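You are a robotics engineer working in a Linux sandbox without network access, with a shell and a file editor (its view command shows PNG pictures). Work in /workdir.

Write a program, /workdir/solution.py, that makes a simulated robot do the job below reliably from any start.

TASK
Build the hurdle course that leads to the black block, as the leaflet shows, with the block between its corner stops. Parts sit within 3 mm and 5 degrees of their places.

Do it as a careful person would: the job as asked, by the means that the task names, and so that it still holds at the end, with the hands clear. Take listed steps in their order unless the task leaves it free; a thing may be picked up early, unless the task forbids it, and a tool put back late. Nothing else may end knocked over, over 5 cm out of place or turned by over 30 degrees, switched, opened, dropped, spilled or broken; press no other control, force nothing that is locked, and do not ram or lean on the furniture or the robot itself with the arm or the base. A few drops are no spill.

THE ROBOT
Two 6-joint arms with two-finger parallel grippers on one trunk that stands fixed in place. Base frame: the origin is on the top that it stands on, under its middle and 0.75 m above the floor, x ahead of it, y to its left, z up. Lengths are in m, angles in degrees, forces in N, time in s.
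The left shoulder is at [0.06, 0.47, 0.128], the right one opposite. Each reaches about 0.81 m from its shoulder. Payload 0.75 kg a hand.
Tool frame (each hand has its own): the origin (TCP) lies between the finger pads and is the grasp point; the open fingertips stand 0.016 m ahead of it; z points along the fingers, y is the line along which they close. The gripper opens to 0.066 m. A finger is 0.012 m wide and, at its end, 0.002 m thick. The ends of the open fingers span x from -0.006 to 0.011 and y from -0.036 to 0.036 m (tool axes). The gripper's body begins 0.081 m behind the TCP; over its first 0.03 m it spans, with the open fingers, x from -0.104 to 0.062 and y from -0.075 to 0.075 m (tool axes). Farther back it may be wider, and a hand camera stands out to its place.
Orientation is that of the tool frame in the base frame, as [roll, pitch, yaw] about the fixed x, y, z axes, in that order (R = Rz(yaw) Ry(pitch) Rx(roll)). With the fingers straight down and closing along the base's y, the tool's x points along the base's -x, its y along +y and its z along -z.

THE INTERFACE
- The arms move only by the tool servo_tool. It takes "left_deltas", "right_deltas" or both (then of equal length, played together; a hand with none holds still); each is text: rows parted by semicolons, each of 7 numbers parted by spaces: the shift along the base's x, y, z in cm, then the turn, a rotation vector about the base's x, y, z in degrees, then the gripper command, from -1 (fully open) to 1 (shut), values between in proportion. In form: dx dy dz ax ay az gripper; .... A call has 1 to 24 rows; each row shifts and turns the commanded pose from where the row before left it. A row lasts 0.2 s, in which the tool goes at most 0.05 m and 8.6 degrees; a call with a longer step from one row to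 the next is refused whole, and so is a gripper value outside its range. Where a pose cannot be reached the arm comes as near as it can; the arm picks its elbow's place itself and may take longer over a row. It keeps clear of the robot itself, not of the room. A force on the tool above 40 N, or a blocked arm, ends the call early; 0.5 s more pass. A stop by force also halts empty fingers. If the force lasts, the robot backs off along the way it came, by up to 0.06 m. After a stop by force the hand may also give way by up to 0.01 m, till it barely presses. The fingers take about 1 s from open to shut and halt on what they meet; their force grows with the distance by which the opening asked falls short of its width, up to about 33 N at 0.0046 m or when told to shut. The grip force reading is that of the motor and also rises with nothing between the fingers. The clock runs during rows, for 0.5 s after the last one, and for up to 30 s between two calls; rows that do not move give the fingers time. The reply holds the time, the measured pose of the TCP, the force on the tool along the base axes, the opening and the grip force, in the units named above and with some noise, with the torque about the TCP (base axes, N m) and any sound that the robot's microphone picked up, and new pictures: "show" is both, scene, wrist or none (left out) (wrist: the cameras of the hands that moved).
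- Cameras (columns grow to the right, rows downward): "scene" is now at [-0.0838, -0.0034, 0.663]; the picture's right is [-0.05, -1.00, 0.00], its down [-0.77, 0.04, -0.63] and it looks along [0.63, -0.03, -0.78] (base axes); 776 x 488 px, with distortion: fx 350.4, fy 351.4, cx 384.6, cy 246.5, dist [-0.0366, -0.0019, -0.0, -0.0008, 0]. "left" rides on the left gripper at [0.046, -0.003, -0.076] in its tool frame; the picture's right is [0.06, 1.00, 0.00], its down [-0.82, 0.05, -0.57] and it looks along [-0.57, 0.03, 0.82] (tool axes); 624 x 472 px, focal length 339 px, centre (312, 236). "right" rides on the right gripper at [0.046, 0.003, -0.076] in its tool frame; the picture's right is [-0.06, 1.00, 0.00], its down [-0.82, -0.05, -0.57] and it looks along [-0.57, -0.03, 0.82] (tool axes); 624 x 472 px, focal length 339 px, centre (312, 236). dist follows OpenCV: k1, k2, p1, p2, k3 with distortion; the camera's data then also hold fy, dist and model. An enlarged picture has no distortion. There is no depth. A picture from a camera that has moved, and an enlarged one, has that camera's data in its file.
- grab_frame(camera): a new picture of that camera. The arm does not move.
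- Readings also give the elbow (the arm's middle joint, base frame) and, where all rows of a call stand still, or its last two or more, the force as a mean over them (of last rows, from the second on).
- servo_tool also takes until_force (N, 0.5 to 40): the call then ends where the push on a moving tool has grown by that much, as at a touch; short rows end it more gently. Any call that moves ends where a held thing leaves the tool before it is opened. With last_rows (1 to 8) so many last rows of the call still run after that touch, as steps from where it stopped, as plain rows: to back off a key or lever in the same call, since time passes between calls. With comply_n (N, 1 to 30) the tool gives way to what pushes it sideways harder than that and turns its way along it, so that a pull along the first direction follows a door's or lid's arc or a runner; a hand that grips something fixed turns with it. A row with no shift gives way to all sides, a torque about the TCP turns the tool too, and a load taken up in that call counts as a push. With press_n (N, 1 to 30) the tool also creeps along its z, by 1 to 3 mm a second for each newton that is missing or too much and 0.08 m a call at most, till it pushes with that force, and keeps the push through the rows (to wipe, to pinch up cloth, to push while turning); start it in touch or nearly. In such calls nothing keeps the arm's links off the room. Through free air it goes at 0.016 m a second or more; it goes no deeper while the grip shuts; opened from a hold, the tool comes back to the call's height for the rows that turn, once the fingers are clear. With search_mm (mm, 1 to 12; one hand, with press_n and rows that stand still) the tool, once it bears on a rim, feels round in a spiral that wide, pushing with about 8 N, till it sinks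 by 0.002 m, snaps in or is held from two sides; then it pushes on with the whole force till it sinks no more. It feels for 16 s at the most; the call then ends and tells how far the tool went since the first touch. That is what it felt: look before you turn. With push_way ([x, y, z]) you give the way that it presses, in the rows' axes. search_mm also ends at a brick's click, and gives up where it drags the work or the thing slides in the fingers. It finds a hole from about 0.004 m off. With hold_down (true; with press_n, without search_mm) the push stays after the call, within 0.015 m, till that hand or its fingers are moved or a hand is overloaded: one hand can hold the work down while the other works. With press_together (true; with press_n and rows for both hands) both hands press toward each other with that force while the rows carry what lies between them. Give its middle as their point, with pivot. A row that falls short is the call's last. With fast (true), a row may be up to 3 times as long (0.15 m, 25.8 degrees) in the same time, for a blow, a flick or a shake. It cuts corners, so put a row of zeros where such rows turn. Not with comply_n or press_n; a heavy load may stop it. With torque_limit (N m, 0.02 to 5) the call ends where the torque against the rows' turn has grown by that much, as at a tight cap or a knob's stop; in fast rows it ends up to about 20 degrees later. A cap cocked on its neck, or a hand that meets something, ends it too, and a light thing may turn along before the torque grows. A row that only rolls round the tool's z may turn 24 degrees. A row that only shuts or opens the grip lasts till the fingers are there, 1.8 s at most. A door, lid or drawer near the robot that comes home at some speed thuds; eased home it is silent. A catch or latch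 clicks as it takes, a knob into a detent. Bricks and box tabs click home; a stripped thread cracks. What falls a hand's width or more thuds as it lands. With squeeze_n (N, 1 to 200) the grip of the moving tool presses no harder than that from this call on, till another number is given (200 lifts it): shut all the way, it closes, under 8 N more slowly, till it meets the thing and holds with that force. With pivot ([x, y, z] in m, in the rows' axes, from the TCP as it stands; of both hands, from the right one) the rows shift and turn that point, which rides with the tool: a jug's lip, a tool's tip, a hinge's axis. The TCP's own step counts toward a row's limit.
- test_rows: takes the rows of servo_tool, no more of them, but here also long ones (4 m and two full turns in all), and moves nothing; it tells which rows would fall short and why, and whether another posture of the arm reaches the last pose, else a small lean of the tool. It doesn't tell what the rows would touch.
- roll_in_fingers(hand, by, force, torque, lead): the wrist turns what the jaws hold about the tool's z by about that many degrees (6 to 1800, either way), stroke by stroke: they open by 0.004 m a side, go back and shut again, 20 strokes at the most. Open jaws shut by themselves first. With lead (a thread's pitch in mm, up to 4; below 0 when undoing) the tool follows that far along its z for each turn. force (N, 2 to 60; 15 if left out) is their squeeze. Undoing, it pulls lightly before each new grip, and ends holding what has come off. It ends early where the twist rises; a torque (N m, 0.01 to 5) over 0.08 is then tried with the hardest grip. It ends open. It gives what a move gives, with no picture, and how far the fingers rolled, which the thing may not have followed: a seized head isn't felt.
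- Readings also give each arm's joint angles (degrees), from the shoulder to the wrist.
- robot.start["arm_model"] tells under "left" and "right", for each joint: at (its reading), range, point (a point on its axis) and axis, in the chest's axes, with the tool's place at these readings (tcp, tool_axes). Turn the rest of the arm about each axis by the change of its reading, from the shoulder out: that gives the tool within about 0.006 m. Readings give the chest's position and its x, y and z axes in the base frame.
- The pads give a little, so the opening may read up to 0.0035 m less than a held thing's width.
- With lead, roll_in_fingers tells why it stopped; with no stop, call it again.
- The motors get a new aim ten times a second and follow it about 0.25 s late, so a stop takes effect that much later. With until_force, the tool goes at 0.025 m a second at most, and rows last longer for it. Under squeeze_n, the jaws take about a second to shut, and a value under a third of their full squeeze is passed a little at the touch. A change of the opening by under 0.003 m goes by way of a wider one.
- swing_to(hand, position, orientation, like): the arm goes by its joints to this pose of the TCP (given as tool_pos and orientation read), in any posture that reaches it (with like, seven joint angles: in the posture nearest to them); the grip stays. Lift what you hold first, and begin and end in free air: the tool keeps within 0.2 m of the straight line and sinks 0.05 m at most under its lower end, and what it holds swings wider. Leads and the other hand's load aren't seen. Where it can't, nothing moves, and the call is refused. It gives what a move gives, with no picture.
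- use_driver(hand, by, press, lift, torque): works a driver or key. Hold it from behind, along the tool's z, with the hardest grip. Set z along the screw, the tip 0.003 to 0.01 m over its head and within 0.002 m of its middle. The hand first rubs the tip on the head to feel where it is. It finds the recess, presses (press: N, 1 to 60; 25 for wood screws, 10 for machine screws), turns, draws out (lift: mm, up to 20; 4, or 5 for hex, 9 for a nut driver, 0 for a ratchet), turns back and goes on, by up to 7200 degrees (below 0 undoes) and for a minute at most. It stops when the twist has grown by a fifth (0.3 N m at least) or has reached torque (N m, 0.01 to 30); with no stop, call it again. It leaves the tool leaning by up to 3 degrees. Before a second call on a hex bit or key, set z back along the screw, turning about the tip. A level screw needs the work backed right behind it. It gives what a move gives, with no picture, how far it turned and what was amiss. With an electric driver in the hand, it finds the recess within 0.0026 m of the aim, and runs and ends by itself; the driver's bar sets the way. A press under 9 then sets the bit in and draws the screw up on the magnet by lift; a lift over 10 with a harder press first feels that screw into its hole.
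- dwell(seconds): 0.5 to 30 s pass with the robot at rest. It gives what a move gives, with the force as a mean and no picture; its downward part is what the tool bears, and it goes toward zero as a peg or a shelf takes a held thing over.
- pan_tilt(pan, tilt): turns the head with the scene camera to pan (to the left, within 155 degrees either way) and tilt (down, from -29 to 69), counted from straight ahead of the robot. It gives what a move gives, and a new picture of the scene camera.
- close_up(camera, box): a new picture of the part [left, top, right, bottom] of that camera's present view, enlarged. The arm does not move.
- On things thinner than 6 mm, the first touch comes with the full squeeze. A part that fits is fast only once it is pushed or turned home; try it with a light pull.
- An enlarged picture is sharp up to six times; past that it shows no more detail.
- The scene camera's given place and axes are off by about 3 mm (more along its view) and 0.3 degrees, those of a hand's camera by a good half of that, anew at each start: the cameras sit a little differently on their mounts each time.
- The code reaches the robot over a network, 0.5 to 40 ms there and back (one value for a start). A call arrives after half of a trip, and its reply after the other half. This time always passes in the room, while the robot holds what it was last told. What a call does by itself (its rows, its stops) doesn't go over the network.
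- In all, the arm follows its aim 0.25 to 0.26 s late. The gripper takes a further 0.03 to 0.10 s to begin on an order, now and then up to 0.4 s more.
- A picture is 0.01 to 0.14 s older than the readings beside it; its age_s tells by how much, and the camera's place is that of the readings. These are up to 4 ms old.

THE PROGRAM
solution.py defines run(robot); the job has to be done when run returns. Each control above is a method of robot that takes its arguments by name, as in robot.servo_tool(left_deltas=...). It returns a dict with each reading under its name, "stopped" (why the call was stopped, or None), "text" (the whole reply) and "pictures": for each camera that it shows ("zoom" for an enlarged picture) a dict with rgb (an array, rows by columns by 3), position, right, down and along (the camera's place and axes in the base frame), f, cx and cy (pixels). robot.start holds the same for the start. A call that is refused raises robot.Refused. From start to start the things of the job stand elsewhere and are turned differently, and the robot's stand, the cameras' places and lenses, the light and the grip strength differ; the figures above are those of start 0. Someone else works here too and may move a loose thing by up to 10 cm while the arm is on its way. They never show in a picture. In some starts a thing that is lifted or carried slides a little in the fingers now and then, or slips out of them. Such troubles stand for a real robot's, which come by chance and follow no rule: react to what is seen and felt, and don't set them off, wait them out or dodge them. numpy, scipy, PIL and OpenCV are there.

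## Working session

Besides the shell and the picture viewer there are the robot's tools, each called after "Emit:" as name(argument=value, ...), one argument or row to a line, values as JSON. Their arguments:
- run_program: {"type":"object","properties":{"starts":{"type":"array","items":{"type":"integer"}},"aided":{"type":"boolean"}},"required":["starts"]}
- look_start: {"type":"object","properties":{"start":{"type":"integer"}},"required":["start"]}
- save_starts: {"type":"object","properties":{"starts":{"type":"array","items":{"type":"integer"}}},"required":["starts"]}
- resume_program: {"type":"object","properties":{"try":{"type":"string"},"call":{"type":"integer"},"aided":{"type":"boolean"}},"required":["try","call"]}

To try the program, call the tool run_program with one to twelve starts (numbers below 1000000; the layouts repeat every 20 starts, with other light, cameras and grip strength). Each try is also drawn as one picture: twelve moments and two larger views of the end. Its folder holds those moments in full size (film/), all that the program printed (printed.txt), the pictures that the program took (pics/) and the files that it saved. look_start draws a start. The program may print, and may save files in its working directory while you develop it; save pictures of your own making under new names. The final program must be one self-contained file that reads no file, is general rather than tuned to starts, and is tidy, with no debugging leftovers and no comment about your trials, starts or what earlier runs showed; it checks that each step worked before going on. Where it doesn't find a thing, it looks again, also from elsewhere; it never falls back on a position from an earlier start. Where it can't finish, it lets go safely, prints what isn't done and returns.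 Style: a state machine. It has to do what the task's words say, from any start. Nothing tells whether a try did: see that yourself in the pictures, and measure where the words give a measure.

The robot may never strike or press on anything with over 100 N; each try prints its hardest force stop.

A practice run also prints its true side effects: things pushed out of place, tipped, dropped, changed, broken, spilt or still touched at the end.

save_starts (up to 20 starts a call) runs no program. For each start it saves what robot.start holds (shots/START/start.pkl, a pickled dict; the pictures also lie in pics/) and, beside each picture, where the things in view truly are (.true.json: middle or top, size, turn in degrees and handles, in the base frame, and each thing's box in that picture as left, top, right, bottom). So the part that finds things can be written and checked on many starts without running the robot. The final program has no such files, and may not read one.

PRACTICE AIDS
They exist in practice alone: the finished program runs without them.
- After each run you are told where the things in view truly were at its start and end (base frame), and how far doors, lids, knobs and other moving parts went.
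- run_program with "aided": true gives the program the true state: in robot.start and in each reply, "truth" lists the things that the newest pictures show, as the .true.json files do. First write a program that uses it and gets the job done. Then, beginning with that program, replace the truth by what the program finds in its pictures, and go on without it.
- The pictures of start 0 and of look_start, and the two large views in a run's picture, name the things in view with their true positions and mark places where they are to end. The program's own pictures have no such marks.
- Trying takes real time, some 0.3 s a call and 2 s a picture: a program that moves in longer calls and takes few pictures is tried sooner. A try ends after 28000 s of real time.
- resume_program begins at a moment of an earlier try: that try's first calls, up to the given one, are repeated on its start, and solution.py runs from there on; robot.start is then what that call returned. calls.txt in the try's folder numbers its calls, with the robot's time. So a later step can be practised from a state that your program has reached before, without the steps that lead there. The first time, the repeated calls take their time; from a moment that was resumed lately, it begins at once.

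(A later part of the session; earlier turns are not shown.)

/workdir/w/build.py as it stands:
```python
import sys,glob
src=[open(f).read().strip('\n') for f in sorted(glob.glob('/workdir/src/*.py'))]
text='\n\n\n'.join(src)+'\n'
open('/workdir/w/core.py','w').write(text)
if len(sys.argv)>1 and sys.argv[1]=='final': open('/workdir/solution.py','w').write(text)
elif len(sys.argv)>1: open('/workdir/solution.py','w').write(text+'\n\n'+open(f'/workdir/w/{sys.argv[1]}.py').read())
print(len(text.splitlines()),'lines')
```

```bash
cd /workdir; cat src/c_vision.py
```

```text
# ---------------------------------------------------------------- pictures

HUES = {'orange': (20, 8.5, 0.50), 'yellow': (48, 8, 0.55), 'green': (118, 38, 0.26),
        'blue': (220, 18, 0.36), 'purple': (272, 28, 0.22), 'red': (3, 11, 0.40),
        'crimson': (-4, 16, 0.45), 'wood': (34, 12, 0.19)}


def sample(image, pixels):
    """Bilinear samples of an image at pixels (..., 2); zero outside it."""
    flat = pixels.reshape(-1, 2).astype(np.float32)
    padded = np.vstack([flat, np.zeros((-len(flat) % 1024, 2), np.float32)]).reshape(-1, 1024, 2)
    values = cv2.remap(image, padded, None, cv2.INTER_LINEAR, borderMode=cv2.BORDER_CONSTANT)
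    return values.reshape((-1,) + image.shape[2:])[:len(flat)].reshape(pixels.shape[:-1] + image.shape[2:])


def ramp(values, middle, width):
    return np.clip((values - middle) / width + 0.5, 0, 1)


def told_pose(picture):
    """The camera's pose as the robot tells it."""
    u, _, v = np.linalg.svd(np.stack([picture['right'], picture['down'], picture['along']], 1))
    return pose(picture['position'], u @ v)


def white_of(picture):
    """The colour that the table cloth has in a picture."""
    pixels = picture['rgb'].reshape(-1, 3).astype(np.float32)
    pale = pixels[(pixels.max(1) > 70) & (pixels.max(1) < 252) & (pixels.min(1) > 0.62 * pixels.max(1))]
    if len(pale) < 500:
        return np.full(3, 180.0)
    return np.median(pale / pale.mean(1, keepdims=True), 0) * np.percentile(pale.mean(1), 90)


def enlarged(robot, camera, picture, frame, point, half_width):
    """A new picture of what lies within half_width (m) of a point, for a camera at a pose with a picture's lens."""
    size = np.array(picture['rgb'].shape[1::-1])
    local = apply(inverse(frame), point)
    depth = max(local[2], 0.03)
    flat = local[:2] / depth
    first, second = picture.get('dist', (0, 0))[:2]
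    middle = flat * (1 + first * (flat @ flat) + second * (flat @ flat) ** 2) * picture['f'] + (picture['cx'], picture['cy'])
    half = size * np.clip(half_width * picture['f'] / depth / size[1], 1 / 12, 0.499)
    middle = np.clip(middle, half, size - half)
    return robot.close_up(camera=camera, box=[round(value) for value in (*(middle - half), *(middle + half))])['pictures']['zoom']


class View:
    """A picture without distortion, with the camera's pose and the solids that hide things in it."""

    def __init__(self, picture, frame, white, screens=(), slack=0.2 * MM):
        self.rgb = cv2.GaussianBlur(picture['rgb'].astype(np.float32), (0, 0), 0.8) / np.float32(white)
        self.focal, self.middle = picture['f'], np.array([picture['cx'], picture['cy']]) - 0.5
        self.frame, self.screens, self.slack = frame, list(screens), slack
        self.height, self.width = self.rgb.shape[:2]
        self.maps = {}

    @cached_property
    def grey(self):
        return self.rgb.mean(2)

    @property
    def eye(self):
        return self.frame[:3, 3]

    def pixels_of(self, local):
        return local[..., :2] / np.maximum(local[..., 2:], 1e-3) * self.focal + self.middle

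    def project(self, points):
        return self.pixels_of(apply(inverse(self.frame), points))

    def ground(self, pixels, height):
        """The points at a height that the pixels show."""
        flat = (np.asarray(pixels, float) - self.middle) / self.focal
        rays = np.concatenate([flat, np.ones_like(flat[..., :1])], -1) @ self.frame[:3, :3].T
        return self.eye + rays * ((height - self.eye[2]) / np.minimum(rays[..., 2:], -1e-3))

    def scale_at(self, point):
        """Pixels to the metre at a point."""
        return self.focal / max((point - self.eye) @ self.frame[:3, 2], 0.02)

    def shows(self, points, border=3, margin=1.0 * MM):
        """Which points lie in the picture and not behind a screen."""
        local = apply(inverse(self.frame), points)
        pixels = self.pixels_of(local)
        seen = (local[:, 2] > 0.015) & (pixels > border).all(1)
        seen &= (pixels < np.array([self.width, self.height]) - 1 - border).all(1)
        lengths = np.linalg.norm(points - self.eye, axis=1)
        rays = (points - self.eye) / lengths[:, None]
        for solid, frame in self.screens:
            centre = apply(frame, solid.centre) - self.eye
            if (centre @ centre - (rays @ centre) ** 2 < (solid.size + margin) ** 2).any():
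                into = inverse(frame)
                entry = solid.pierced(apply(into, self.eye), apply(into, points), margin)
                seen &= (1 - entry) * lengths < 2.5 * MM
        return seen

    def colour(self, name):
        """How surely each pixel has the named colour, 0 to 1."""
        if name not in self.maps:
            if 'hsv' not in self.maps:
                self.maps['hsv'] = cv2.cvtColor(self.rgb, cv2.COLOR_RGB2HSV)
            hue, saturation, value = cv2.split(self.maps['hsv'])
            if name == 'black':
                sure = ramp(-value, -0.33, 0.14) * ramp(-saturation * value, -0.075, 0.04)
            elif name == 'paper':
                sure = cv2.morphologyEx(ramp(value, 0.42, 0.15) * ramp(-saturation, -0.2, 0.1),
                                        cv2.MORPH_CLOSE, np.ones((41, 41), np.uint8))
            else:
                middle, spread, least = HUES[name]
                sure = ramp(-abs((hue - middle + 180) % 360 - 180), -spread, spread * 0.5)
                sure = sure * ramp(saturation, least, 0.14) * ramp(saturation * value, 0.045, 0.03)
            self.maps[name] = sure.astype(np.float32)
        return self.maps[name]


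def across(view, points, outward):
    """Pixels of points and the unit directions in the picture that lead outward from them."""
    pixels = view.project(points)
    along = view.project(points + np.cross(outward, unit(points - view.eye)) * 1e-4) - pixels
    normals = unit(along[:, ::-1] * [-1, 1])
    out = view.project(points + outward * 1e-4) - pixels
    return pixels, normals * np.sign((normals * out).sum(1))[:, None]


def profiles(image, pixels, normals, offsets):
    lines = pixels[:, None] + normals[:, None] * offsets[..., None]
    sideways = (normals[:, ::-1] * [-1, 1])[:, None]
    return sum(sample(image, lines + sideways * k) for k in (-1, 0, 1)) / 3


def summit(values, index):
    """The fraction of a step by which each row's peak lies beside its index."""
    rows = np.arange(len(values))
    before, at, after = values[rows, index - 1], values[rows, index], values[rows, index + 1]
    return np.clip(0.5 * (before - after) / np.minimum(before - 2 * at + after, -1e-9), -1, 1)


def colour_edges(view, colour, pixels, normals, reach):
    """Offsets along the normals to where a colour ends, and which of them were found."""
    band = int(np.clip(reach / 3, 3, 8))
    steps = np.arange(-np.ceil(reach) - band, np.ceil(reach) + band + 1)
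    sums = np.cumsum(profiles(view.colour(colour), pixels, normals, steps[None]), 1)
    inside = (sums[:, band:-band] - sums[:, :-2 * band]) / band
    drop = inside - (sums[:, 2 * band:] - sums[:, band:-band]) / band
    places = steps[band:-band] + 0.5
    best = (drop * np.exp(-0.5 * (places / reach) ** 2)).argmax(1)
    found = drop[np.arange(len(best)), best] > 0.4
    fine = places[best][:, None] + np.arange(-4, 4.1, 0.5)
    colours = profiles(view.rgb, pixels, normals, fine)
    contrast = np.linalg.norm(colours[:, 4:] - colours[:, :-4], axis=2)
    peak = contrast[:, 1:-1].argmax(1) + 1
    offsets = fine[np.arange(len(peak)), peak + 2] + 0.5 * summit(contrast, peak)
    ends = pixels + normals * offsets[:, None]
    found &= (ends > 5).all(1) & (ends < np.array([view.width, view.height]) - 6).all(1)
    return offsets, found


def pixel_gradients(view, points, normals):
    """How many pixels each point moves along its normal for a metre's shift in the outer frame."""
    local = apply(inverse(view.frame), points)
    slope = np.c_[normals, -(normals * local[:, :2]).sum(1) / local[:, 2]] * (view.focal / local[:, 2:])
    return slope @ view.frame[:3, :3].T


# ---------------------------------------------------------------- fitting a part's outline

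@dataclass
class Fit:
    frame: np.ndarray
    match: float = 0.0
    count: int = 0
    matches: list = field(default_factory=list)
    spread: np.ndarray = field(default_factory=lambda: np.ones(6))


def outline_evidence(shape, frame, view, reach):
    """Outline points of the posed shape that a view shows, and the edges found near them."""
    points, outward = shape.outline(apply(inverse(frame), view.eye), max(1.2 * MM, shape.size / 25))
    placed = apply(frame, points)
    seen = view.shows(placed, border=6)
    if seen.sum() < 4:
        return None
    points, placed = points[seen], placed[seen]
    pixels, normals = across(view, placed, outward[seen] @ frame[:3, :3].T)
    scale = view.focal / apply(inverse(view.frame), placed)[:, 2]
    offsets, found = colour_edges(view, shape.colour, pixels, normals, max(reach * np.median(scale), 2))
    return points, pixels + normals * offsets[:, None], normals, scale, found


def fit_part(shape, guess, views, sigma, reaches=(4, 3, 2, 1.2, 0.8, 0.6), prior=None):
    """Fits a shape's pose to its outline in the views; sigma is the doubt about the prior pose."""
    frame, prior = guess, guess if prior is None else prior
    stiffness = np.diag(1 / np.square(sigma))
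    result = Fit(guess)
    for reach in np.array(reaches) * MM:
        evidence = [(view, outline_evidence(shape, frame, view, reach)) for view in views]
        for _ in range(3):
            normal, pull = stiffness.copy(), stiffness @ difference(frame, prior, shape.centre)
            hits, counts = [], []
            for view, seen in evidence:
                if seen is None:
                    hits.append(0)
                    counts.append(0)
                    continue
                points, ends, normals, scale, found = seen
                placed = apply(frame, points)
                gap = ((ends - view.project(placed)) * normals).sum(1) / scale
                slope = pixel_gradients(view, placed, normals) / scale[:, None]
                rows = np.c_[np.cross(placed - apply(frame, shape.centre), slope), slope, normals]
                trust = np.where(found, 1 / (1 + (gap / (0.35 * reach)) ** 2), 0)
                trust *= min(1.0, 30 / len(gap)) / (0.15 * MM) ** 2
                square, side = rows.T @ (rows * trust[:, None]), rows.T @ (trust * gap)
                loose = square[:6, 6:] @ np.linalg.inv(square[6:, 6:] + np.eye(2) / view.slack ** 2)
                normal += square[:6, :6] - loose @ square[6:, :6]
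                pull += side[:6] - loose @ side[6:]
                hits.append(int((found & (abs(gap) < 0.55 * MM + view.slack)).sum()))
                counts.append(len(gap))
            frame = nudged(frame, np.linalg.solve(normal, pull), shape.centre)
        result = Fit(frame, sum(hits) / max(sum(counts), 1), sum(hits),
                     [hit / max(count, 1) for hit, count in zip(hits, counts)],
                     np.sqrt(np.diag(np.linalg.inv(normal))))
    return result


def silhouette(shape, frame, view, zoom=1.0, origin=(0, 0), size=None):
    """The mask of the posed shape's coloured pieces, in a window of the view."""
    mask = np.zeros(size or (view.height, view.width), np.uint8)
    for solid, corners in zip(shape.solids, shape.corners):
        if solid.coloured:
            pixels = np.clip((view.project(apply(frame, corners)) - origin) * zoom, -4000, 4000)
            cv2.fillConvexPoly(mask, cv2.convexHull((pixels * 16).astype(np.int32)), 1, shift=4)
    return mask


def match_silhouettes(shape, view, frames, mask, wander):
    """Slides each posed silhouette over a colour mask; gives (score, moved pose), best first."""
    centre = apply(frames[0], shape.centre)
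    scale = view.scale_at(centre)
    zoom = min(1.0, 1 / (scale * max(0.7 * MM, shape.size / 40)))
    half = int(shape.size * 1.25 * scale * zoom) + 4
    spare = int(wander * scale * zoom) + 1
    middle = view.project(centre)
    warp = np.c_[np.eye(2) * zoom, half + spare - middle * zoom]
    window = cv2.warpAffine(cv2.GaussianBlur(mask, (0, 0), 0.4 / zoom), warp, (2 * (half + spare) + 1,) * 2)
    scored = []
    for frame in frames:
        point = apply(frame, shape.centre)
        body = silhouette(shape, frame, view, zoom, view.project(point) - half / zoom, (2 * half + 1,) * 2)
        halo = cv2.dilate(body, np.ones((7, 7), np.uint8))
        inside = cv2.matchTemplate(window, body.astype(np.float32), cv2.TM_CCORR)
        around = cv2.matchTemplate(window, halo.astype(np.float32), cv2.TM_CCORR)
        _, score, _, place = cv2.minMaxLoc(inside / (body.sum() + 1.5 * (around - inside) + 1))
        there = view.ground(middle + (np.array(place) - spare) / zoom, point[2])
        scored.append((score, shifted(frame, there - point)))
    return sorted(scored, key=lambda entry: -entry[0])


# ---------------------------------------------------------------- the plate as a gauge

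def plate_marks():
    """Edge points of the plate's holes and print, their outward directions and their mark's number."""
    square = np.array([(-1, -1), (1, -1), (1, 1), (-1, 1)])
    polygons = [np.array(hole) + square * HOLE_HALF for hole in HOLES]
    polygons += [np.array([0, 121.47 - 14.02 * k]) + square * [1.08, 3.94] for k in range(13)]
    polygons += [np.array([(6.66, -59.8), (-6.66, -59.8), (0, -73.56)])]
    points, outward, numbers = [], [], []
    for number, polygon in enumerate(polygons):
        for start, end in zip(polygon, np.roll(polygon, -1, 0)):
            length = np.linalg.norm(end - start)
            for share in (0.2, 0.4, 0.6, 0.8) if length > 10 else (0.3, 0.7) if length > 5 else (0.5,):
                points.append([*(start + (end - start) * share) * MM, PLATE_TOP])
                outward.append([(end - start)[1] / length, (start - end)[0] / length, 0])
                numbers.append(number)
    return np.array(points), np.array(outward), np.array(numbers)


MARK_POINTS, MARK_OUTWARD, MARK_NUMBERS = plate_marks()


def mark_edges(view, plate, reach):
    """The plate's mark points that a view shows, with the dark-to-light edges found near them."""
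    points = apply(plate, MARK_POINTS)
    pixels = view.project(points)
    along = view.project(points + np.cross(UP, MARK_OUTWARD) @ plate[:3, :3].T * 1e-4) - pixels
    normals = unit(along[:, ::-1] * [-1, 1])
    normals *= np.sign((normals * (view.project(points + MARK_OUTWARD @ plate[:3, :3].T * 1e-4)
                                   - pixels)).sum(1))[:, None]
    steps = np.arange(-reach - 2, reach + 2.01, 0.5)
    grey = profiles(view.grey, pixels, normals, steps[None])
    rise, places = grey[:, 4:] - grey[:, :-4], steps[2:-2]
    best = (rise * np.exp(-0.5 * (places / reach) ** 2))[:, 1:-1].argmax(1) + 1
    rows = np.arange(len(best))
    found = rise[rows, best] > np.maximum(0.12 * grey[rows, best + 4], 0.03)
    found &= rise[rows, best] >= np.maximum(rise[rows, best - 1], rise[rows, best + 1])
    seen = view.shows(points, border=reach + 3, margin=1.5 * MM)
    ends = pixels + normals * (places[best] + 0.5 * summit(rise, best))[:, None]
    return seen, seen & found, ends, normals


@dataclass
class Sighting:
    """A camera pose measured on the plate; weight is the inverse covariance of its difference()."""
    frame: np.ndarray
    weight: np.ndarray
    count: int
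    match: float


def sight_plate(views, plate, sigma, reaches=(8, 5, 3, 2, 2)):
    """Measures the pose of a camera from its views of the plate. The views keep their old pose."""
    prior = frame = views[0].frame
    stiffness = np.diag(1 / np.square(sigma))
    points = apply(plate, MARK_POINTS)
    for reach in reaches:
        for view in views:
            view.frame = frame
        evidence = [mark_edges(view, plate, reach) for view in views]
        for _ in range(3):
            weight, pull, count = np.zeros((6, 6)), np.zeros(6), 0
            for view, (_, found, ends, normals) in zip(views, evidence):
                view.frame = frame
                gap = ((ends - view.project(points)) * normals).sum(1)[found]
                slope = -pixel_gradients(view, points[found], normals[found])
                rows = np.c_[np.cross(points[found] - view.eye, slope), slope]
                trust = 1 / (1 + (gap / (0.25 * reach)) ** 2) / 0.6 ** 2
                weight += rows.T @ (rows * trust[:, None])
                pull += rows.T @ (trust * gap)
                count += int((abs(gap) < 1).sum())
            frame = nudged(frame, np.linalg.solve(weight + stiffness,
                                                  pull + stiffness @ difference(frame, prior)))
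    for view in views:
        view.frame = prior
    return Sighting(frame, weight, count, count / max(sum(seen.sum() for seen, *_ in evidence), 1))


def darkness(view, width):
    """How much darker than its surroundings each pixel is, for marks under width pixels wide."""
    around = cv2.morphologyEx(view.grey, cv2.MORPH_CLOSE, np.ones((width, width), np.uint8))
    return (np.clip((around - view.grey) / (around + 0.03) - 0.1, 0, 0.3) * (around > 0.22)).astype(np.float32)


def mark_probes():
    """Points in and just outside the plate's marks, with weights that reward dark marks."""
    points = np.vstack([MARK_POINTS - MARK_OUTWARD * np.where(MARK_NUMBERS < len(HOLES), 2.5, 1)[:, None] * MM,
                        MARK_POINTS + MARK_OUTWARD * 4.5 * MM])
    return points[::2], np.repeat([1.0, -1.0], len(MARK_POINTS))[::2]


def search_camera(view, plate, sigma, rng):
    """A rough camera pose, near the view's, that puts the plate's marks on dark spots."""
    probes, weights = mark_probes()
    local = apply(inverse(view.frame), apply(plate, probes))
    dark = darkness(view, 45)
    steps = rng.normal(size=(4000, 6)) * sigma
    for stage, blur in enumerate((4, 3, 2, 1.5, 1)):
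        moved = local @ spin(steps[:, :3]).transpose(0, 2, 1) + steps[:, None, 3:]
        scores = sample(cv2.GaussianBlur(dark, (0, 0), blur), view.pixels_of(moved)) @ weights
        best = steps[np.argsort(-scores)[:25]]
        steps = np.vstack([best, np.repeat(best, 40, 0) + rng.normal(size=(1000, 6)) * sigma * 0.3 * 0.7 ** stage])
    return view.frame @ inverse(pose(best[0, 3:], spin(best[0, :3])))
```

```bash
cd /workdir; cat src/e_world.py
```

```text
# ---------------------------------------------------------------- what stands on the table

@dataclass(eq=False)
class Part:
    """A part that has been found, with the head camera's close view of it."""
    kind: Kind
    frame: np.ndarray
    view: View = None

    @property
    def centre(self):
        return apply(self.frame, self.kind.shape.centre)

    @property
    def solids(self):
        return [(solid, self.frame) for solid in self.kind.shape.solids]


def offness(goal, frame):
    """How far (m) and by what angle a part's pose is from a goal."""
    centre, twins = goal.kind.shape.centre, goal.frame @ np.array(goal.kind.symmetries)
    if goal.kind is BAR:
        angle = min(angle_between(frame[:3, 0], way * goal.frame[:3, 0]) for way in (-1, 1))
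    else:
        angle = min(np.linalg.norm(spin_between(twin, frame)) for twin in twins)
    return np.linalg.norm(apply(frame, centre) - apply(goal.frame, centre)), angle


class Relief:
    """A height map of the obstacles, widened by a few margins, on a grid of millimetres."""
    CORNER, CELLS = np.array([-0.3, -1.0]), (1200, 2000)
    MARGINS = np.array([0, 1.5, 3, 6, 12]) * MM
    OVERHEAD = np.array([0.8, 1.2, 1.6, 9]) * MM
    LEVEL = 0.1 * MM

    def __init__(self, solids):
        self.heights = np.zeros(self.CELLS, np.uint16)
        for solid, frame in solids:
            self.draw(solid, frame)
        self.maps = [self.heights]
        for radius in (2, 1, 3, 6):
            disc = np.uint8(np.hypot(*np.mgrid[-radius:radius + 1, -radius:radius + 1]) < radius + 0.2)
            self.maps.append(cv2.dilate(self.maps[-1], disc if radius > 1 else np.ones((3, 3), np.uint8)))

    def draw(self, solid, frame):
        corners = (apply(frame, solid.points)[:, :2] - self.CORNER) / MM
        low = np.clip(corners.min(0) - 3, 0, self.CELLS).astype(int)
        high = np.clip(corners.max(0) + 4, 0, self.CELLS).astype(int)
        x, y = (np.arange(low[k], high[k], dtype=np.float32) * MM + self.CORNER[k] for k in (0, 1))
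        top, bottom = np.full((len(x), len(y)), 6.0, np.float32), np.full((len(x), len(y)), -6.0, np.float32)
        for a, b, c, d in solid.planes @ inverse(frame):
            level = (solid.radius * 0.7 - d - a * x[:, None] - b * y) / (c if abs(c) > 1e-6 else 1e-6)
            if c > -1e-6:
                top = np.minimum(top, level)
            else:
                bottom = np.maximum(bottom, level)
        window = self.heights[low[0]:high[0], low[1]:high[1]]
        np.maximum(window, (np.where(top > bottom, top, 0).clip(0) / self.LEVEL + 0.5).astype(np.uint16), out=window)

    def cells(self, points):
        cells = ((points[..., :2] - self.CORNER.astype(np.float32)) / np.float32(MM) + 0.5).astype(np.int32)
        return cells[..., 0].clip(0, self.CELLS[0] - 1) * self.CELLS[1] + cells[..., 1].clip(0, self.CELLS[1] - 1)

    def room_of(self, points):
        """The widest margin that each set of points (sets, points, 3) keeps; zero if it touches."""
        levels = np.full(len(points), len(self.OVERHEAD))
        cells, heights = self.cells(points).ravel(), points[..., 2].ravel()
        near = np.arange(len(cells))
        for level in reversed(range(len(self.OVERHEAD))):
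            near = near[heights[near] < self.maps[level + 1].ravel()[cells[near]] * self.LEVEL + self.OVERHEAD[level]]
            levels[near // points.shape[1]] = level
        return self.MARGINS[levels]

    def room(self, frames, cloud):
        frames = frames.astype(np.float32)
        return self.room_of(cloud.astype(np.float32) @ np.swapaxes(frames[:, :3, :3], 1, 2) + frames[:, None, :3, 3])


def resting_doubt(kind, frame, height=4 * MM):
    """How far a guessed pose of a loose part may be off; upright parts stand straight."""
    tilt = 0.005 if frame[2, 2] > 0.995 and kind is not BAR else 0.12
    return np.r_[tilt, tilt, 0.2, 0.01, 0.01, height]


def best_fit(kind, views, guesses):
    """The guess that fits best after refining, judged by its outline and by its silhouette in the first view."""
    def merit(fit):
        return fit.match + match_silhouettes(kind.shape, views[0], [fit.frame], views[0].colour(kind.shape.colour), 0)[0][0]
    return max((fit_part(kind.shape, guess, views, resting_doubt(kind, guess)) for guess in guesses), key=merit)


class World:
    """The plate, the fixtures and the parts, as the head camera finds them."""
    ROBOT = [(Solid(np.vstack([round_points([(0, 65)], 12), round_points([(450, 40)], 12) - (0.08, 0, 0)])), pose((0.01, 0, 0)))]
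    ROBOT += [(Solid(round_points([(0, 112), (25, 112), (135, 60)], 12)), pose((x, y, 0))) for x, y, _ in SHOULDERS.values()]

    def __init__(self, robot):
        self.robot = robot
        self.plate = self.picture = self.camera = self.white = None
        self.floors, self.fixtures, self.parts = [], list(self.ROBOT), []

    def solids(self, without=None):
        return self.floors + self.fixtures + [entry for part in self.parts if part is not without for entry in part.solids]

    def floor_under(self, points):
        """The height of the table, board or plate under each point, or of the socket or notch there."""
        heights = np.zeros(len(points))
        for solid, frame in self.floors:
            local = apply(inverse(frame), points)[:, :2]
            inside = (abs(local - solid.centre[:2]) < np.ptp(solid.points[:, :2], axis=0) / 2 - MM).all(1)
            depth = 3 * MM if solid in RACKS else 0 if solid.size > 0.1 else HOLDER_DEPTH
            heights[inside] = np.maximum(heights[inside], solid.points[:, 2].max() - depth)
        return heights

    def settled(self, shape, frame, way=UP):
        """The pose moved along a direction until the shape rests on what is under it."""
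        for _ in range(3):
            points = apply(frame, shape.cloud)
            frame = shifted(frame, -way / way[2] * (points[:, 2] - self.floor_under(points)).min())
        return frame

    # ---- pictures of the head camera

    def look_at(self, point, half_width, screens=()):
        picture = enlarged(self.robot, 'scene', self.picture, self.camera, point, half_width)
        return View(picture, self.camera, self.white, screens, 1.2 * MM)

    def overview(self):
        """The head camera's whole view without distortion, with sharper enlargements of the table set in."""
        picture, scale = self.picture, 2.3
        plain = self.robot.grab_frame(camera='scene')['pictures']['scene']['rgb']
        lens = np.array([[picture['f'], 0, picture['cx'] - 0.5], [0, picture['fy'], picture['cy'] - 0.5], [0, 0, 1]])
        focal, size = picture['f'] * scale, (np.array(plain.shape[1::-1]) * scale).astype(int)
        ideal = np.array([[focal, 0, size[0] / 2 - 0.5], [0, focal, size[1] / 2 - 0.5], [0, 0, 1]])
        grid = cv2.initUndistortRectifyMap(lens, np.array(picture['dist'], float), None, ideal, tuple(size), cv2.CV_32FC1)
        whole = View({'rgb': cv2.remap(plain, *grid, cv2.INTER_LINEAR), 'f': focal, 'cx': size[0] / 2, 'cy': size[1] / 2},
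                     self.camera, self.white)
        for y in (0.42, -0.42, 0.0):
            tile = self.look_at(np.array([0.35, y, 0]), 0.235)
            ratio = focal / tile.focal
            warp = np.c_[np.eye(2) * ratio, whole.middle - tile.middle * ratio]
            cv2.warpAffine(tile.rgb, warp, tuple(size), whole.rgb, cv2.INTER_LINEAR, cv2.BORDER_TRANSPARENT)
        return whole

    # ---- the things that stay

    def find_plate(self, pan, tilt):
        """Turns the head, finds the plate by its marks and calibrates the head camera on it."""
        self.picture = self.robot.pan_tilt(pan=pan, tilt=tilt)['pictures']['scene']
        self.camera, self.white = told_pose(self.picture), white_of(self.picture)
        view, cell = self.overview(), 2 * MM
        ground = np.stack(np.meshgrid(np.arange(-0.1, 0.8, cell), np.arange(-0.7, 0.7, cell), PLATE_TOP, indexing='ij'), -1)[:, :, 0]
        dark = cv2.GaussianBlur(sample(darkness(view, 25), view.project(ground)), (0, 0), 0.8)
        probes, weights = mark_probes()
        found = []
        for yaw in np.arange(0, 360, 2) * DEG:
            stencil = np.zeros((181, 181), np.float32)
            np.add.at(stencil, tuple(np.round(apply(turn(2, yaw), probes)[:, :2] / cell + 90).astype(int).T), weights)
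            _, score, _, (column, row) = cv2.minMaxLoc(cv2.matchTemplate(dark, stencil, cv2.TM_CCORR))
            found.append((score, pose((*ground[row + 90, column + 90, :2], 0)) @ turn(2, yaw)))
        plate = max(found, key=lambda entry: entry[0])[1]
        views = [self.look_at(apply(plate, (0, y, PLATE_TOP)), 0.1) for y in (-0.085, 0.085)]
        sighting = sight_plate(views, plate, np.r_[np.full(3, 0.03), np.full(3, 0.02)], (14, 10, 6, 4, 2, 2))
        if sighting.match < 0.6 or sighting.count < 100:
            return False
        drift = self.camera @ inverse(sighting.frame)
        self.plate = pose((*apply(drift @ plate, (0, 0, 0))[:2], 0)) @ turn(2, np.arctan2(*(drift @ plate)[1::-1, 0]))
        self.camera = self.plate @ inverse(plate) @ sighting.frame
        self.floors = [(PLATE.solids[0], self.plate)]
        return True

    def find_upright(self, shape, view, mask, area, yaws):
        """The best place for a big upright thing within an area (low x, high x, low y, high y) of the plate's frame."""
        seeds = [self.plate @ pose((x, y, 0)) for x in np.arange(*area[:2], 0.08) for y in np.arange(*area[2:], 0.08)]
        found = [(0.0, None)]
        for seed in seeds:
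            if sample(mask, view.project(apply(seed, shape.cloud[::7]))).mean() > 0.3:
                found.append(match_silhouettes(shape, view, [seed @ turn(2, yaw * DEG) for yaw in yaws], mask, 0.06)[0])
        score, frame = max(found, key=lambda entry: entry[0])
        if score < 0.45:
            return None
        frame = match_silhouettes(shape, view, [frame @ turn(2, yaw * DEG) for yaw in range(-6, 7, 2)], mask, 0.02)[0][1]
        return fit_part(shape, frame, [view], np.r_[1e-4, 1e-4, 0.05, 0.01, 0.01, 1e-5], (12, 8, 5, 3, 2)).frame

    def find_fixtures(self):
        """Finds the kit boards with their holders, and the things that stand at the back."""
        view = self.overview()
        view.screens = list(self.floors)
        filled = cv2.morphologyEx(view.colour('wood'), cv2.MORPH_CLOSE, np.ones((35, 35), np.uint8))

        def blackness(fittings, frame):
            return sum(sample(view.colour('black'), view.project(apply(frame, (solid.points + solid.centre) / 2))).mean()
                       - 0.3 for solid in fittings)

        for side in (-1, 1):
            board = self.find_upright(BOARD, view, filled, (-0.12, 0.17, *sorted((side * 0.2, side * 0.5))), range(-45, 45, 9))
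            if board is None:
                continue
            fittings, board = max(itertools.product(BOARD_FITTINGS, board @ quarter_turns(4)), key=lambda entry: blackness(*entry))
            self.floors += [(solid, board) for solid in BOARD.solids + fittings]
            filled *= 1 - silhouette(BOARD, board, view)
        for shape, mask, yaws in ((CARTON, filled, (-12, 0, 12)), (LEAFLET, view.colour('paper'), (-12, 0, 12)),
                                  (BOTTLE, view.colour('crimson'), (0,))):
            frame = self.find_upright(shape, view, mask, (0.12, 0.45, -0.65, 0.65), yaws)
            if frame is not None:
                self.fixtures += [(solid, frame) for solid in shape.solids]

    # ---- the parts

    def lying_guesses(self, kind, view, point):
        """All resting poses of a kind that put its centre where a view shows a point."""
        pixel, guesses = view.project(point), []
        floor = self.floor_under(view.ground(pixel, 0.02)[None])[0]
        for frame in kind.resting_turns:
            centre = apply(frame, kind.shape.centre)
            guesses.append(shifted(frame, view.ground(pixel, floor + centre[2] - kind.shape.lowest(frame)) - centre))
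        return guesses

    def identify(self, kind, view, point, wander):
        """The part of a kind that a view shows near a point, or None."""
        shape = kind.shape
        ranked = match_silhouettes(shape, view, self.lying_guesses(kind, view, point), view.colour(shape.colour), wander)
        if ranked[0][0] < 0.3:
            return None
        way = unit(view.eye - point)
        fit = best_fit(kind, [view], [self.settled(shape, frame, way) for _, frame in ranked[:10]])
        if fit.match < 0.42 or fit.count < 15:
            return None
        return Part(kind, self.settled(shape, fit.frame, way), view)

    def remeasure(self, part, view):
        """Refines a part's pose with a close view from the hand; False if that doesn't show the part."""
        kind, shape = part.kind, part.kind.shape
        fit = fit_part(shape, part.frame, [view], resting_doubt(kind, part.frame, 1.5 * MM), (6, 4, 3, 2, 1.2, 0.8, 0.6))
        if fit.match < 0.8:
            other = self.identify(kind, view, part.centre, 0.02)
            if other:
                other = fit_part(shape, other.frame, [view], resting_doubt(kind, other.frame, 1.5 * MM))
                fit = other if other.match > fit.match + 0.08 else fit
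        if fit.match < 0.45 or fit.count < 20:
            return False
        if part.view is not None:
            both = fit_part(shape, fit.frame, [view, part.view], resting_doubt(kind, fit.frame, 1.5 * MM))
            fit = both if both.matches[0] > fit.match - 0.1 and both.matches[1] > 0.5 else fit
        part.frame = fit.frame
        return True

    def unexplained(self, kind, view):
        """Points of the kind's colour in a view, with their extent, that no known thing accounts for; biggest first."""
        shape = kind.shape
        known = np.zeros((view.height, view.width), np.uint8)
        for part in self.parts:
            if part.kind is kind:
                known |= silhouette(shape, part.frame, view)
        mask = view.colour(shape.colour) * (1 - cv2.dilate(known, np.ones((7, 7), np.uint8)))
        thin = np.ones((13, 13) if kind is BLOCK else (3, 3), np.uint8)
        _, _, boxes, middles = cv2.connectedComponentsWithStats(cv2.morphologyEx(np.uint8(mask > 0.5), cv2.MORPH_OPEN, thin))
        spots = []
        for box, middle in sorted(zip(boxes[1:], middles[1:]), key=lambda entry: -entry[0][4]):
            point = view.ground(middle, 0.02)
            scale = view.scale_at(point)
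            least = 0.0025 if kind is BLOCK else 0.00006
            if least < box[4] / scale ** 2 < 0.03 and np.linalg.norm(point[:2]) < 0.95 and point[0] > -0.1:
                spots.append((point, max(box[2:4]) / scale))
        return mask, spots

    def find_part(self, kind, view, look_at, hand=()):
        """Finds one more part of a kind in a wide view, takes a close look at it and adds it."""
        mask, spots = self.unexplained(kind, view)
        view.screens = self.fixtures + list(hand)
        for point, extent in spots:
            wander = kind.shape.size if kind is BAR else max(extent / 2, 0.01)
            score, frame = match_silhouettes(kind.shape, view, self.lying_guesses(kind, view, point), mask, wander)[0]
            centre = apply(frame, kind.shape.centre)
            if score > 0.3 and view.shows(apply(frame, kind.shape.cloud)).mean() > 0.3:
                close = look_at(centre, kind.shape.size * 1.2, self.solids())
                for part in self.parts:
                    if part.kind is kind:
                        close.colour(kind.shape.colour)[silhouette(kind.shape, part.frame, close) > 0] = 0
                part = self.identify(kind, close, centre, 0.012)
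                if part:
                    self.parts.append(part)
                    return True
        return False

    def coverage(self, part, view):
        """The share of a part's visible bulk that has its colour in a view (1 if it is hidden)."""
        shape = part.kind.shape
        points = np.vstack([solid.centre + (solid.points - solid.centre) * share for share in (0.3, 0.6)
                            for solid in shape.solids if solid.coloured and solid is not PEG])
        points = apply(part.frame, points)
        view.screens = self.fixtures + [entry for other in self.parts if other is not part for entry in other.solids]
        seen = view.shows(points)
        return sample(view.colour(shape.colour), view.project(points[seen])).mean() if seen.mean() > 0.2 else 1.0

    def part_in(self, goal):
        """The known part that sits in a goal, or None."""
        for part in self.parts:
            if part.kind is goal.kind:
                distance, angle = offness(goal, part.frame)
                if distance < 2.5 * MM and angle < 4.5 * DEG:
                    return part
        return None

    def survey(self, goals):
        """Forgets the parts that are gone and looks for all that are missing."""
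        view = self.overview()
        self.parts = [part for part in self.parts if self.coverage(part, view) > 0.6]
        for kind in sorted(KINDS, key=lambda kind: -kind.shape.size * (kind is not BAR)):
            for goal in goals:
                if goal.kind is kind and self.missing(kind) and not self.part_in(goal):
                    self.find_seated(goal, view)
            while self.missing(kind) and self.find_part(kind, view, self.look_at):
                pass

    def missing(self, kind):
        return sum(part.kind is kind for part in self.parts) < kind.count

    def find_seated(self, goal, view):
        """Adds the part that sits in or close to a goal, if the overview shows one there."""
        part = Part(goal.kind, goal.frame)
        if 0.6 < self.coverage(part, view) and view.shows(part.centre[None])[0]:
            part.view = self.look_at(part.centre, goal.kind.shape.size * 1.2, self.solids())
            fit = fit_part(goal.kind.shape, goal.frame, [part.view], np.r_[0.02, 0.02, 0.1, 0.004, 0.004, 0.0005])
            if fit.match > 0.55:
                self.parts.append(Part(goal.kind, fit.frame, part.view))
```

```bash
cd /workdir; echo '{"moves":0}' > w/cfg.json; python w/build.py dev
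```

```text
1930 lines
```

Emit:
run_program(
  starts=[4,1],
  aided=true,
)

```text
start 4: the program ran to its end; ended at 1098 s after 911 calls; force stops 0; side effects: none; picture: runs/009_start4/film.png
truly, at the start (base frame, m): corner stop middle [0.418, -0.243, 0.023], turned -90.0 degrees; corner stop middle [0.418, -0.306, 0.023], turned -90.0 degrees; corner stop middle [0.418, -0.37, 0.023], turned -90.0 degrees; corner stop middle [0.418, -0.433, 0.023], turned -90.0 degrees; block middle [0.441, -0.062, 0.038], turned -76.0 degrees; hurdle post middle [0.413, 0.449, 0.067], turned -90.0 degrees; hurdle post middle [0.343, 0.449, 0.067], turned -90.0 degrees; striped bar middle [0.284, -0.453, 0.014], turned -164.0 degrees; hurdle post middle [0.413, 0.364, 0.053], turned -90.0 degrees; hurdle post middle [0.343, 0.364, 0.053], turned -90.0 degrees; striped bar middle [0.387, -0.172, 0.006], turned -78.0 degrees; hurdle post middle [0.412, 0.069, 0.03], turned 53.0 degrees; hurdle post middle [0.287, 0.395, 0.038], turned -158.0 degrees; striped bar middle [0.275, -0.255, 0.014], turned -178.0 degrees; start cone middle [0.353, -0.464, 0.031], turned 133.0 degrees; course plate middle [0.28, 0.0, 0.009], turned -90.0 degrees
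truly, at the end (base frame, m): corner stop middle [0.229, -0.083, 0.021], turned -91.0 degrees; corner stop middle [0.331, -0.084, 0.021], turned 180.0 degrees; corner stop middle [0.331, -0.132, 0.021], turned 90.0 degrees; corner stop middle [0.229, -0.133, 0.021], turned 1.0 degrees; block middle [0.278, -0.107, 0.056], turned 90.0 degrees; hurdle post middle [0.221, -0.024, 0.065], turned -90.0 degrees; hurdle post middle [0.339, -0.024, 0.065], turned -89.0 degrees; striped bar middle [0.279, 0.036, 0.096], turned 90.0 degrees; hurdle post middle [0.339, 0.036, 0.051], turned -90.0 degrees; hurdle post middle [0.221, 0.036, 0.051], turned -90.0 degrees; striped bar middle [0.28, 0.096, 0.068], turned 90.0 degrees; hurdle post middle [0.339, 0.096, 0.037], turned 90.0 degrees; hurdle post middle [0.221, 0.096, 0.037], turned 90.0 degrees; striped bar middle [0.28, -0.024, 0.124], turned 90.0 degrees; start cone middle [0.28, 0.142, 0.03], turned -89.0 degrees
truly, parts that move: cardboard flap turns from 0 (shut) to 150 (open) degrees: -0 at the start, -0 to -0 on the way, -0 at the end

start 1: the program ran to its end; ended at 1480 s after 1235 calls; force stops 0; side effects: none; picture: runs/009_start1/film.png
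truly, at the start (base frame, m): corner stop middle [0.431, -0.142, 0.007], turned -21.0 degrees; corner stop middle [0.416, -0.294, 0.023], turned -88.0 degrees; corner stop middle [0.418, -0.358, 0.023], turned -88.0 degrees; corner stop middle [0.421, -0.421, 0.023], turned -88.0 degrees; block middle [0.445, -0.007, 0.038], turned -93.0 degrees; hurdle post middle [0.412, 0.412, 0.067], turned -101.0 degrees; hurdle post middle [0.343, 0.426, 0.067], turned -101.0 degrees; striped bar middle [0.192, -0.225, 0.014], turned -170.0 degrees; hurdle post middle [0.395, 0.329, 0.053], turned -101.0 degrees; hurdle post middle [0.327, 0.342, 0.053], turned -101.0 degrees; striped bar middle [0.279, -0.338, 0.014], turned -5.0 degrees; hurdle post middle [0.192, 0.266, 0.038], turned 171.0 degrees; hurdle post middle [0.445, -0.097, 0.03], turned -26.0 degrees; striped bar middle [0.447, -0.517, 0.006], turned -60.0 degrees; start cone middle [0.261, -0.471, 0.023], turned -28.0 degrees; course plate middle [0.28, 0.0, 0.009], turned -90.0 degrees
truly, at the end (base frame, m): corner stop middle [0.431, -0.142, 0.007], turned -21.0 degrees; corner stop middle [0.229, -0.083, 0.021], turned -91.0 degrees; corner stop middle [0.331, -0.083, 0.021], turned 180.0 degrees; corner stop middle [0.229, -0.133, 0.021], turned -1.0 degrees; block middle [0.279, -0.109, 0.056], turned 91.0 degrees; hurdle post middle [0.221, -0.024, 0.065], turned -90.0 degrees; hurdle post middle [0.339, -0.024, 0.065], turned -89.0 degrees; striped bar middle [0.279, -0.024, 0.124], turned 90.0 degrees; hurdle post middle [0.339, 0.036, 0.051], turned -90.0 degrees; hurdle post middle [0.221, 0.036, 0.051], turned -90.0 degrees; striped bar middle [0.281, 0.036, 0.096], turned 90.0 degrees;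 hurdle post middle [0.221, 0.096, 0.037], turned 90.0 degrees; hurdle post middle [0.339, 0.096, 0.037], turned -87.0 degrees; striped bar middle [0.28, 0.096, 0.068], turned -90.0 degrees; start cone middle [0.28, 0.142, 0.03], turned -2.0 degrees
truly, parts that move: cardboard flap turns from 0 (shut) to 150 (open) degrees: -0 at the start, -0 to -0 on the way, -0 at the end
seat was interrupted: the arm did not get there
recover was interrupted: it found no way there; nothing moved
seat was interrupted: the arm did not get there
recover was interrupted: it found no way there; nothing moved
carry was interrupted: the arm did not get there
seat was interrupted: the arm did not get there
recover was interrupted: it found no way there; nothing moved
carry was interrupted: the arm did not get there
Not done: corner stop 2.
```

View /workdir/runs/009_start4/film.png

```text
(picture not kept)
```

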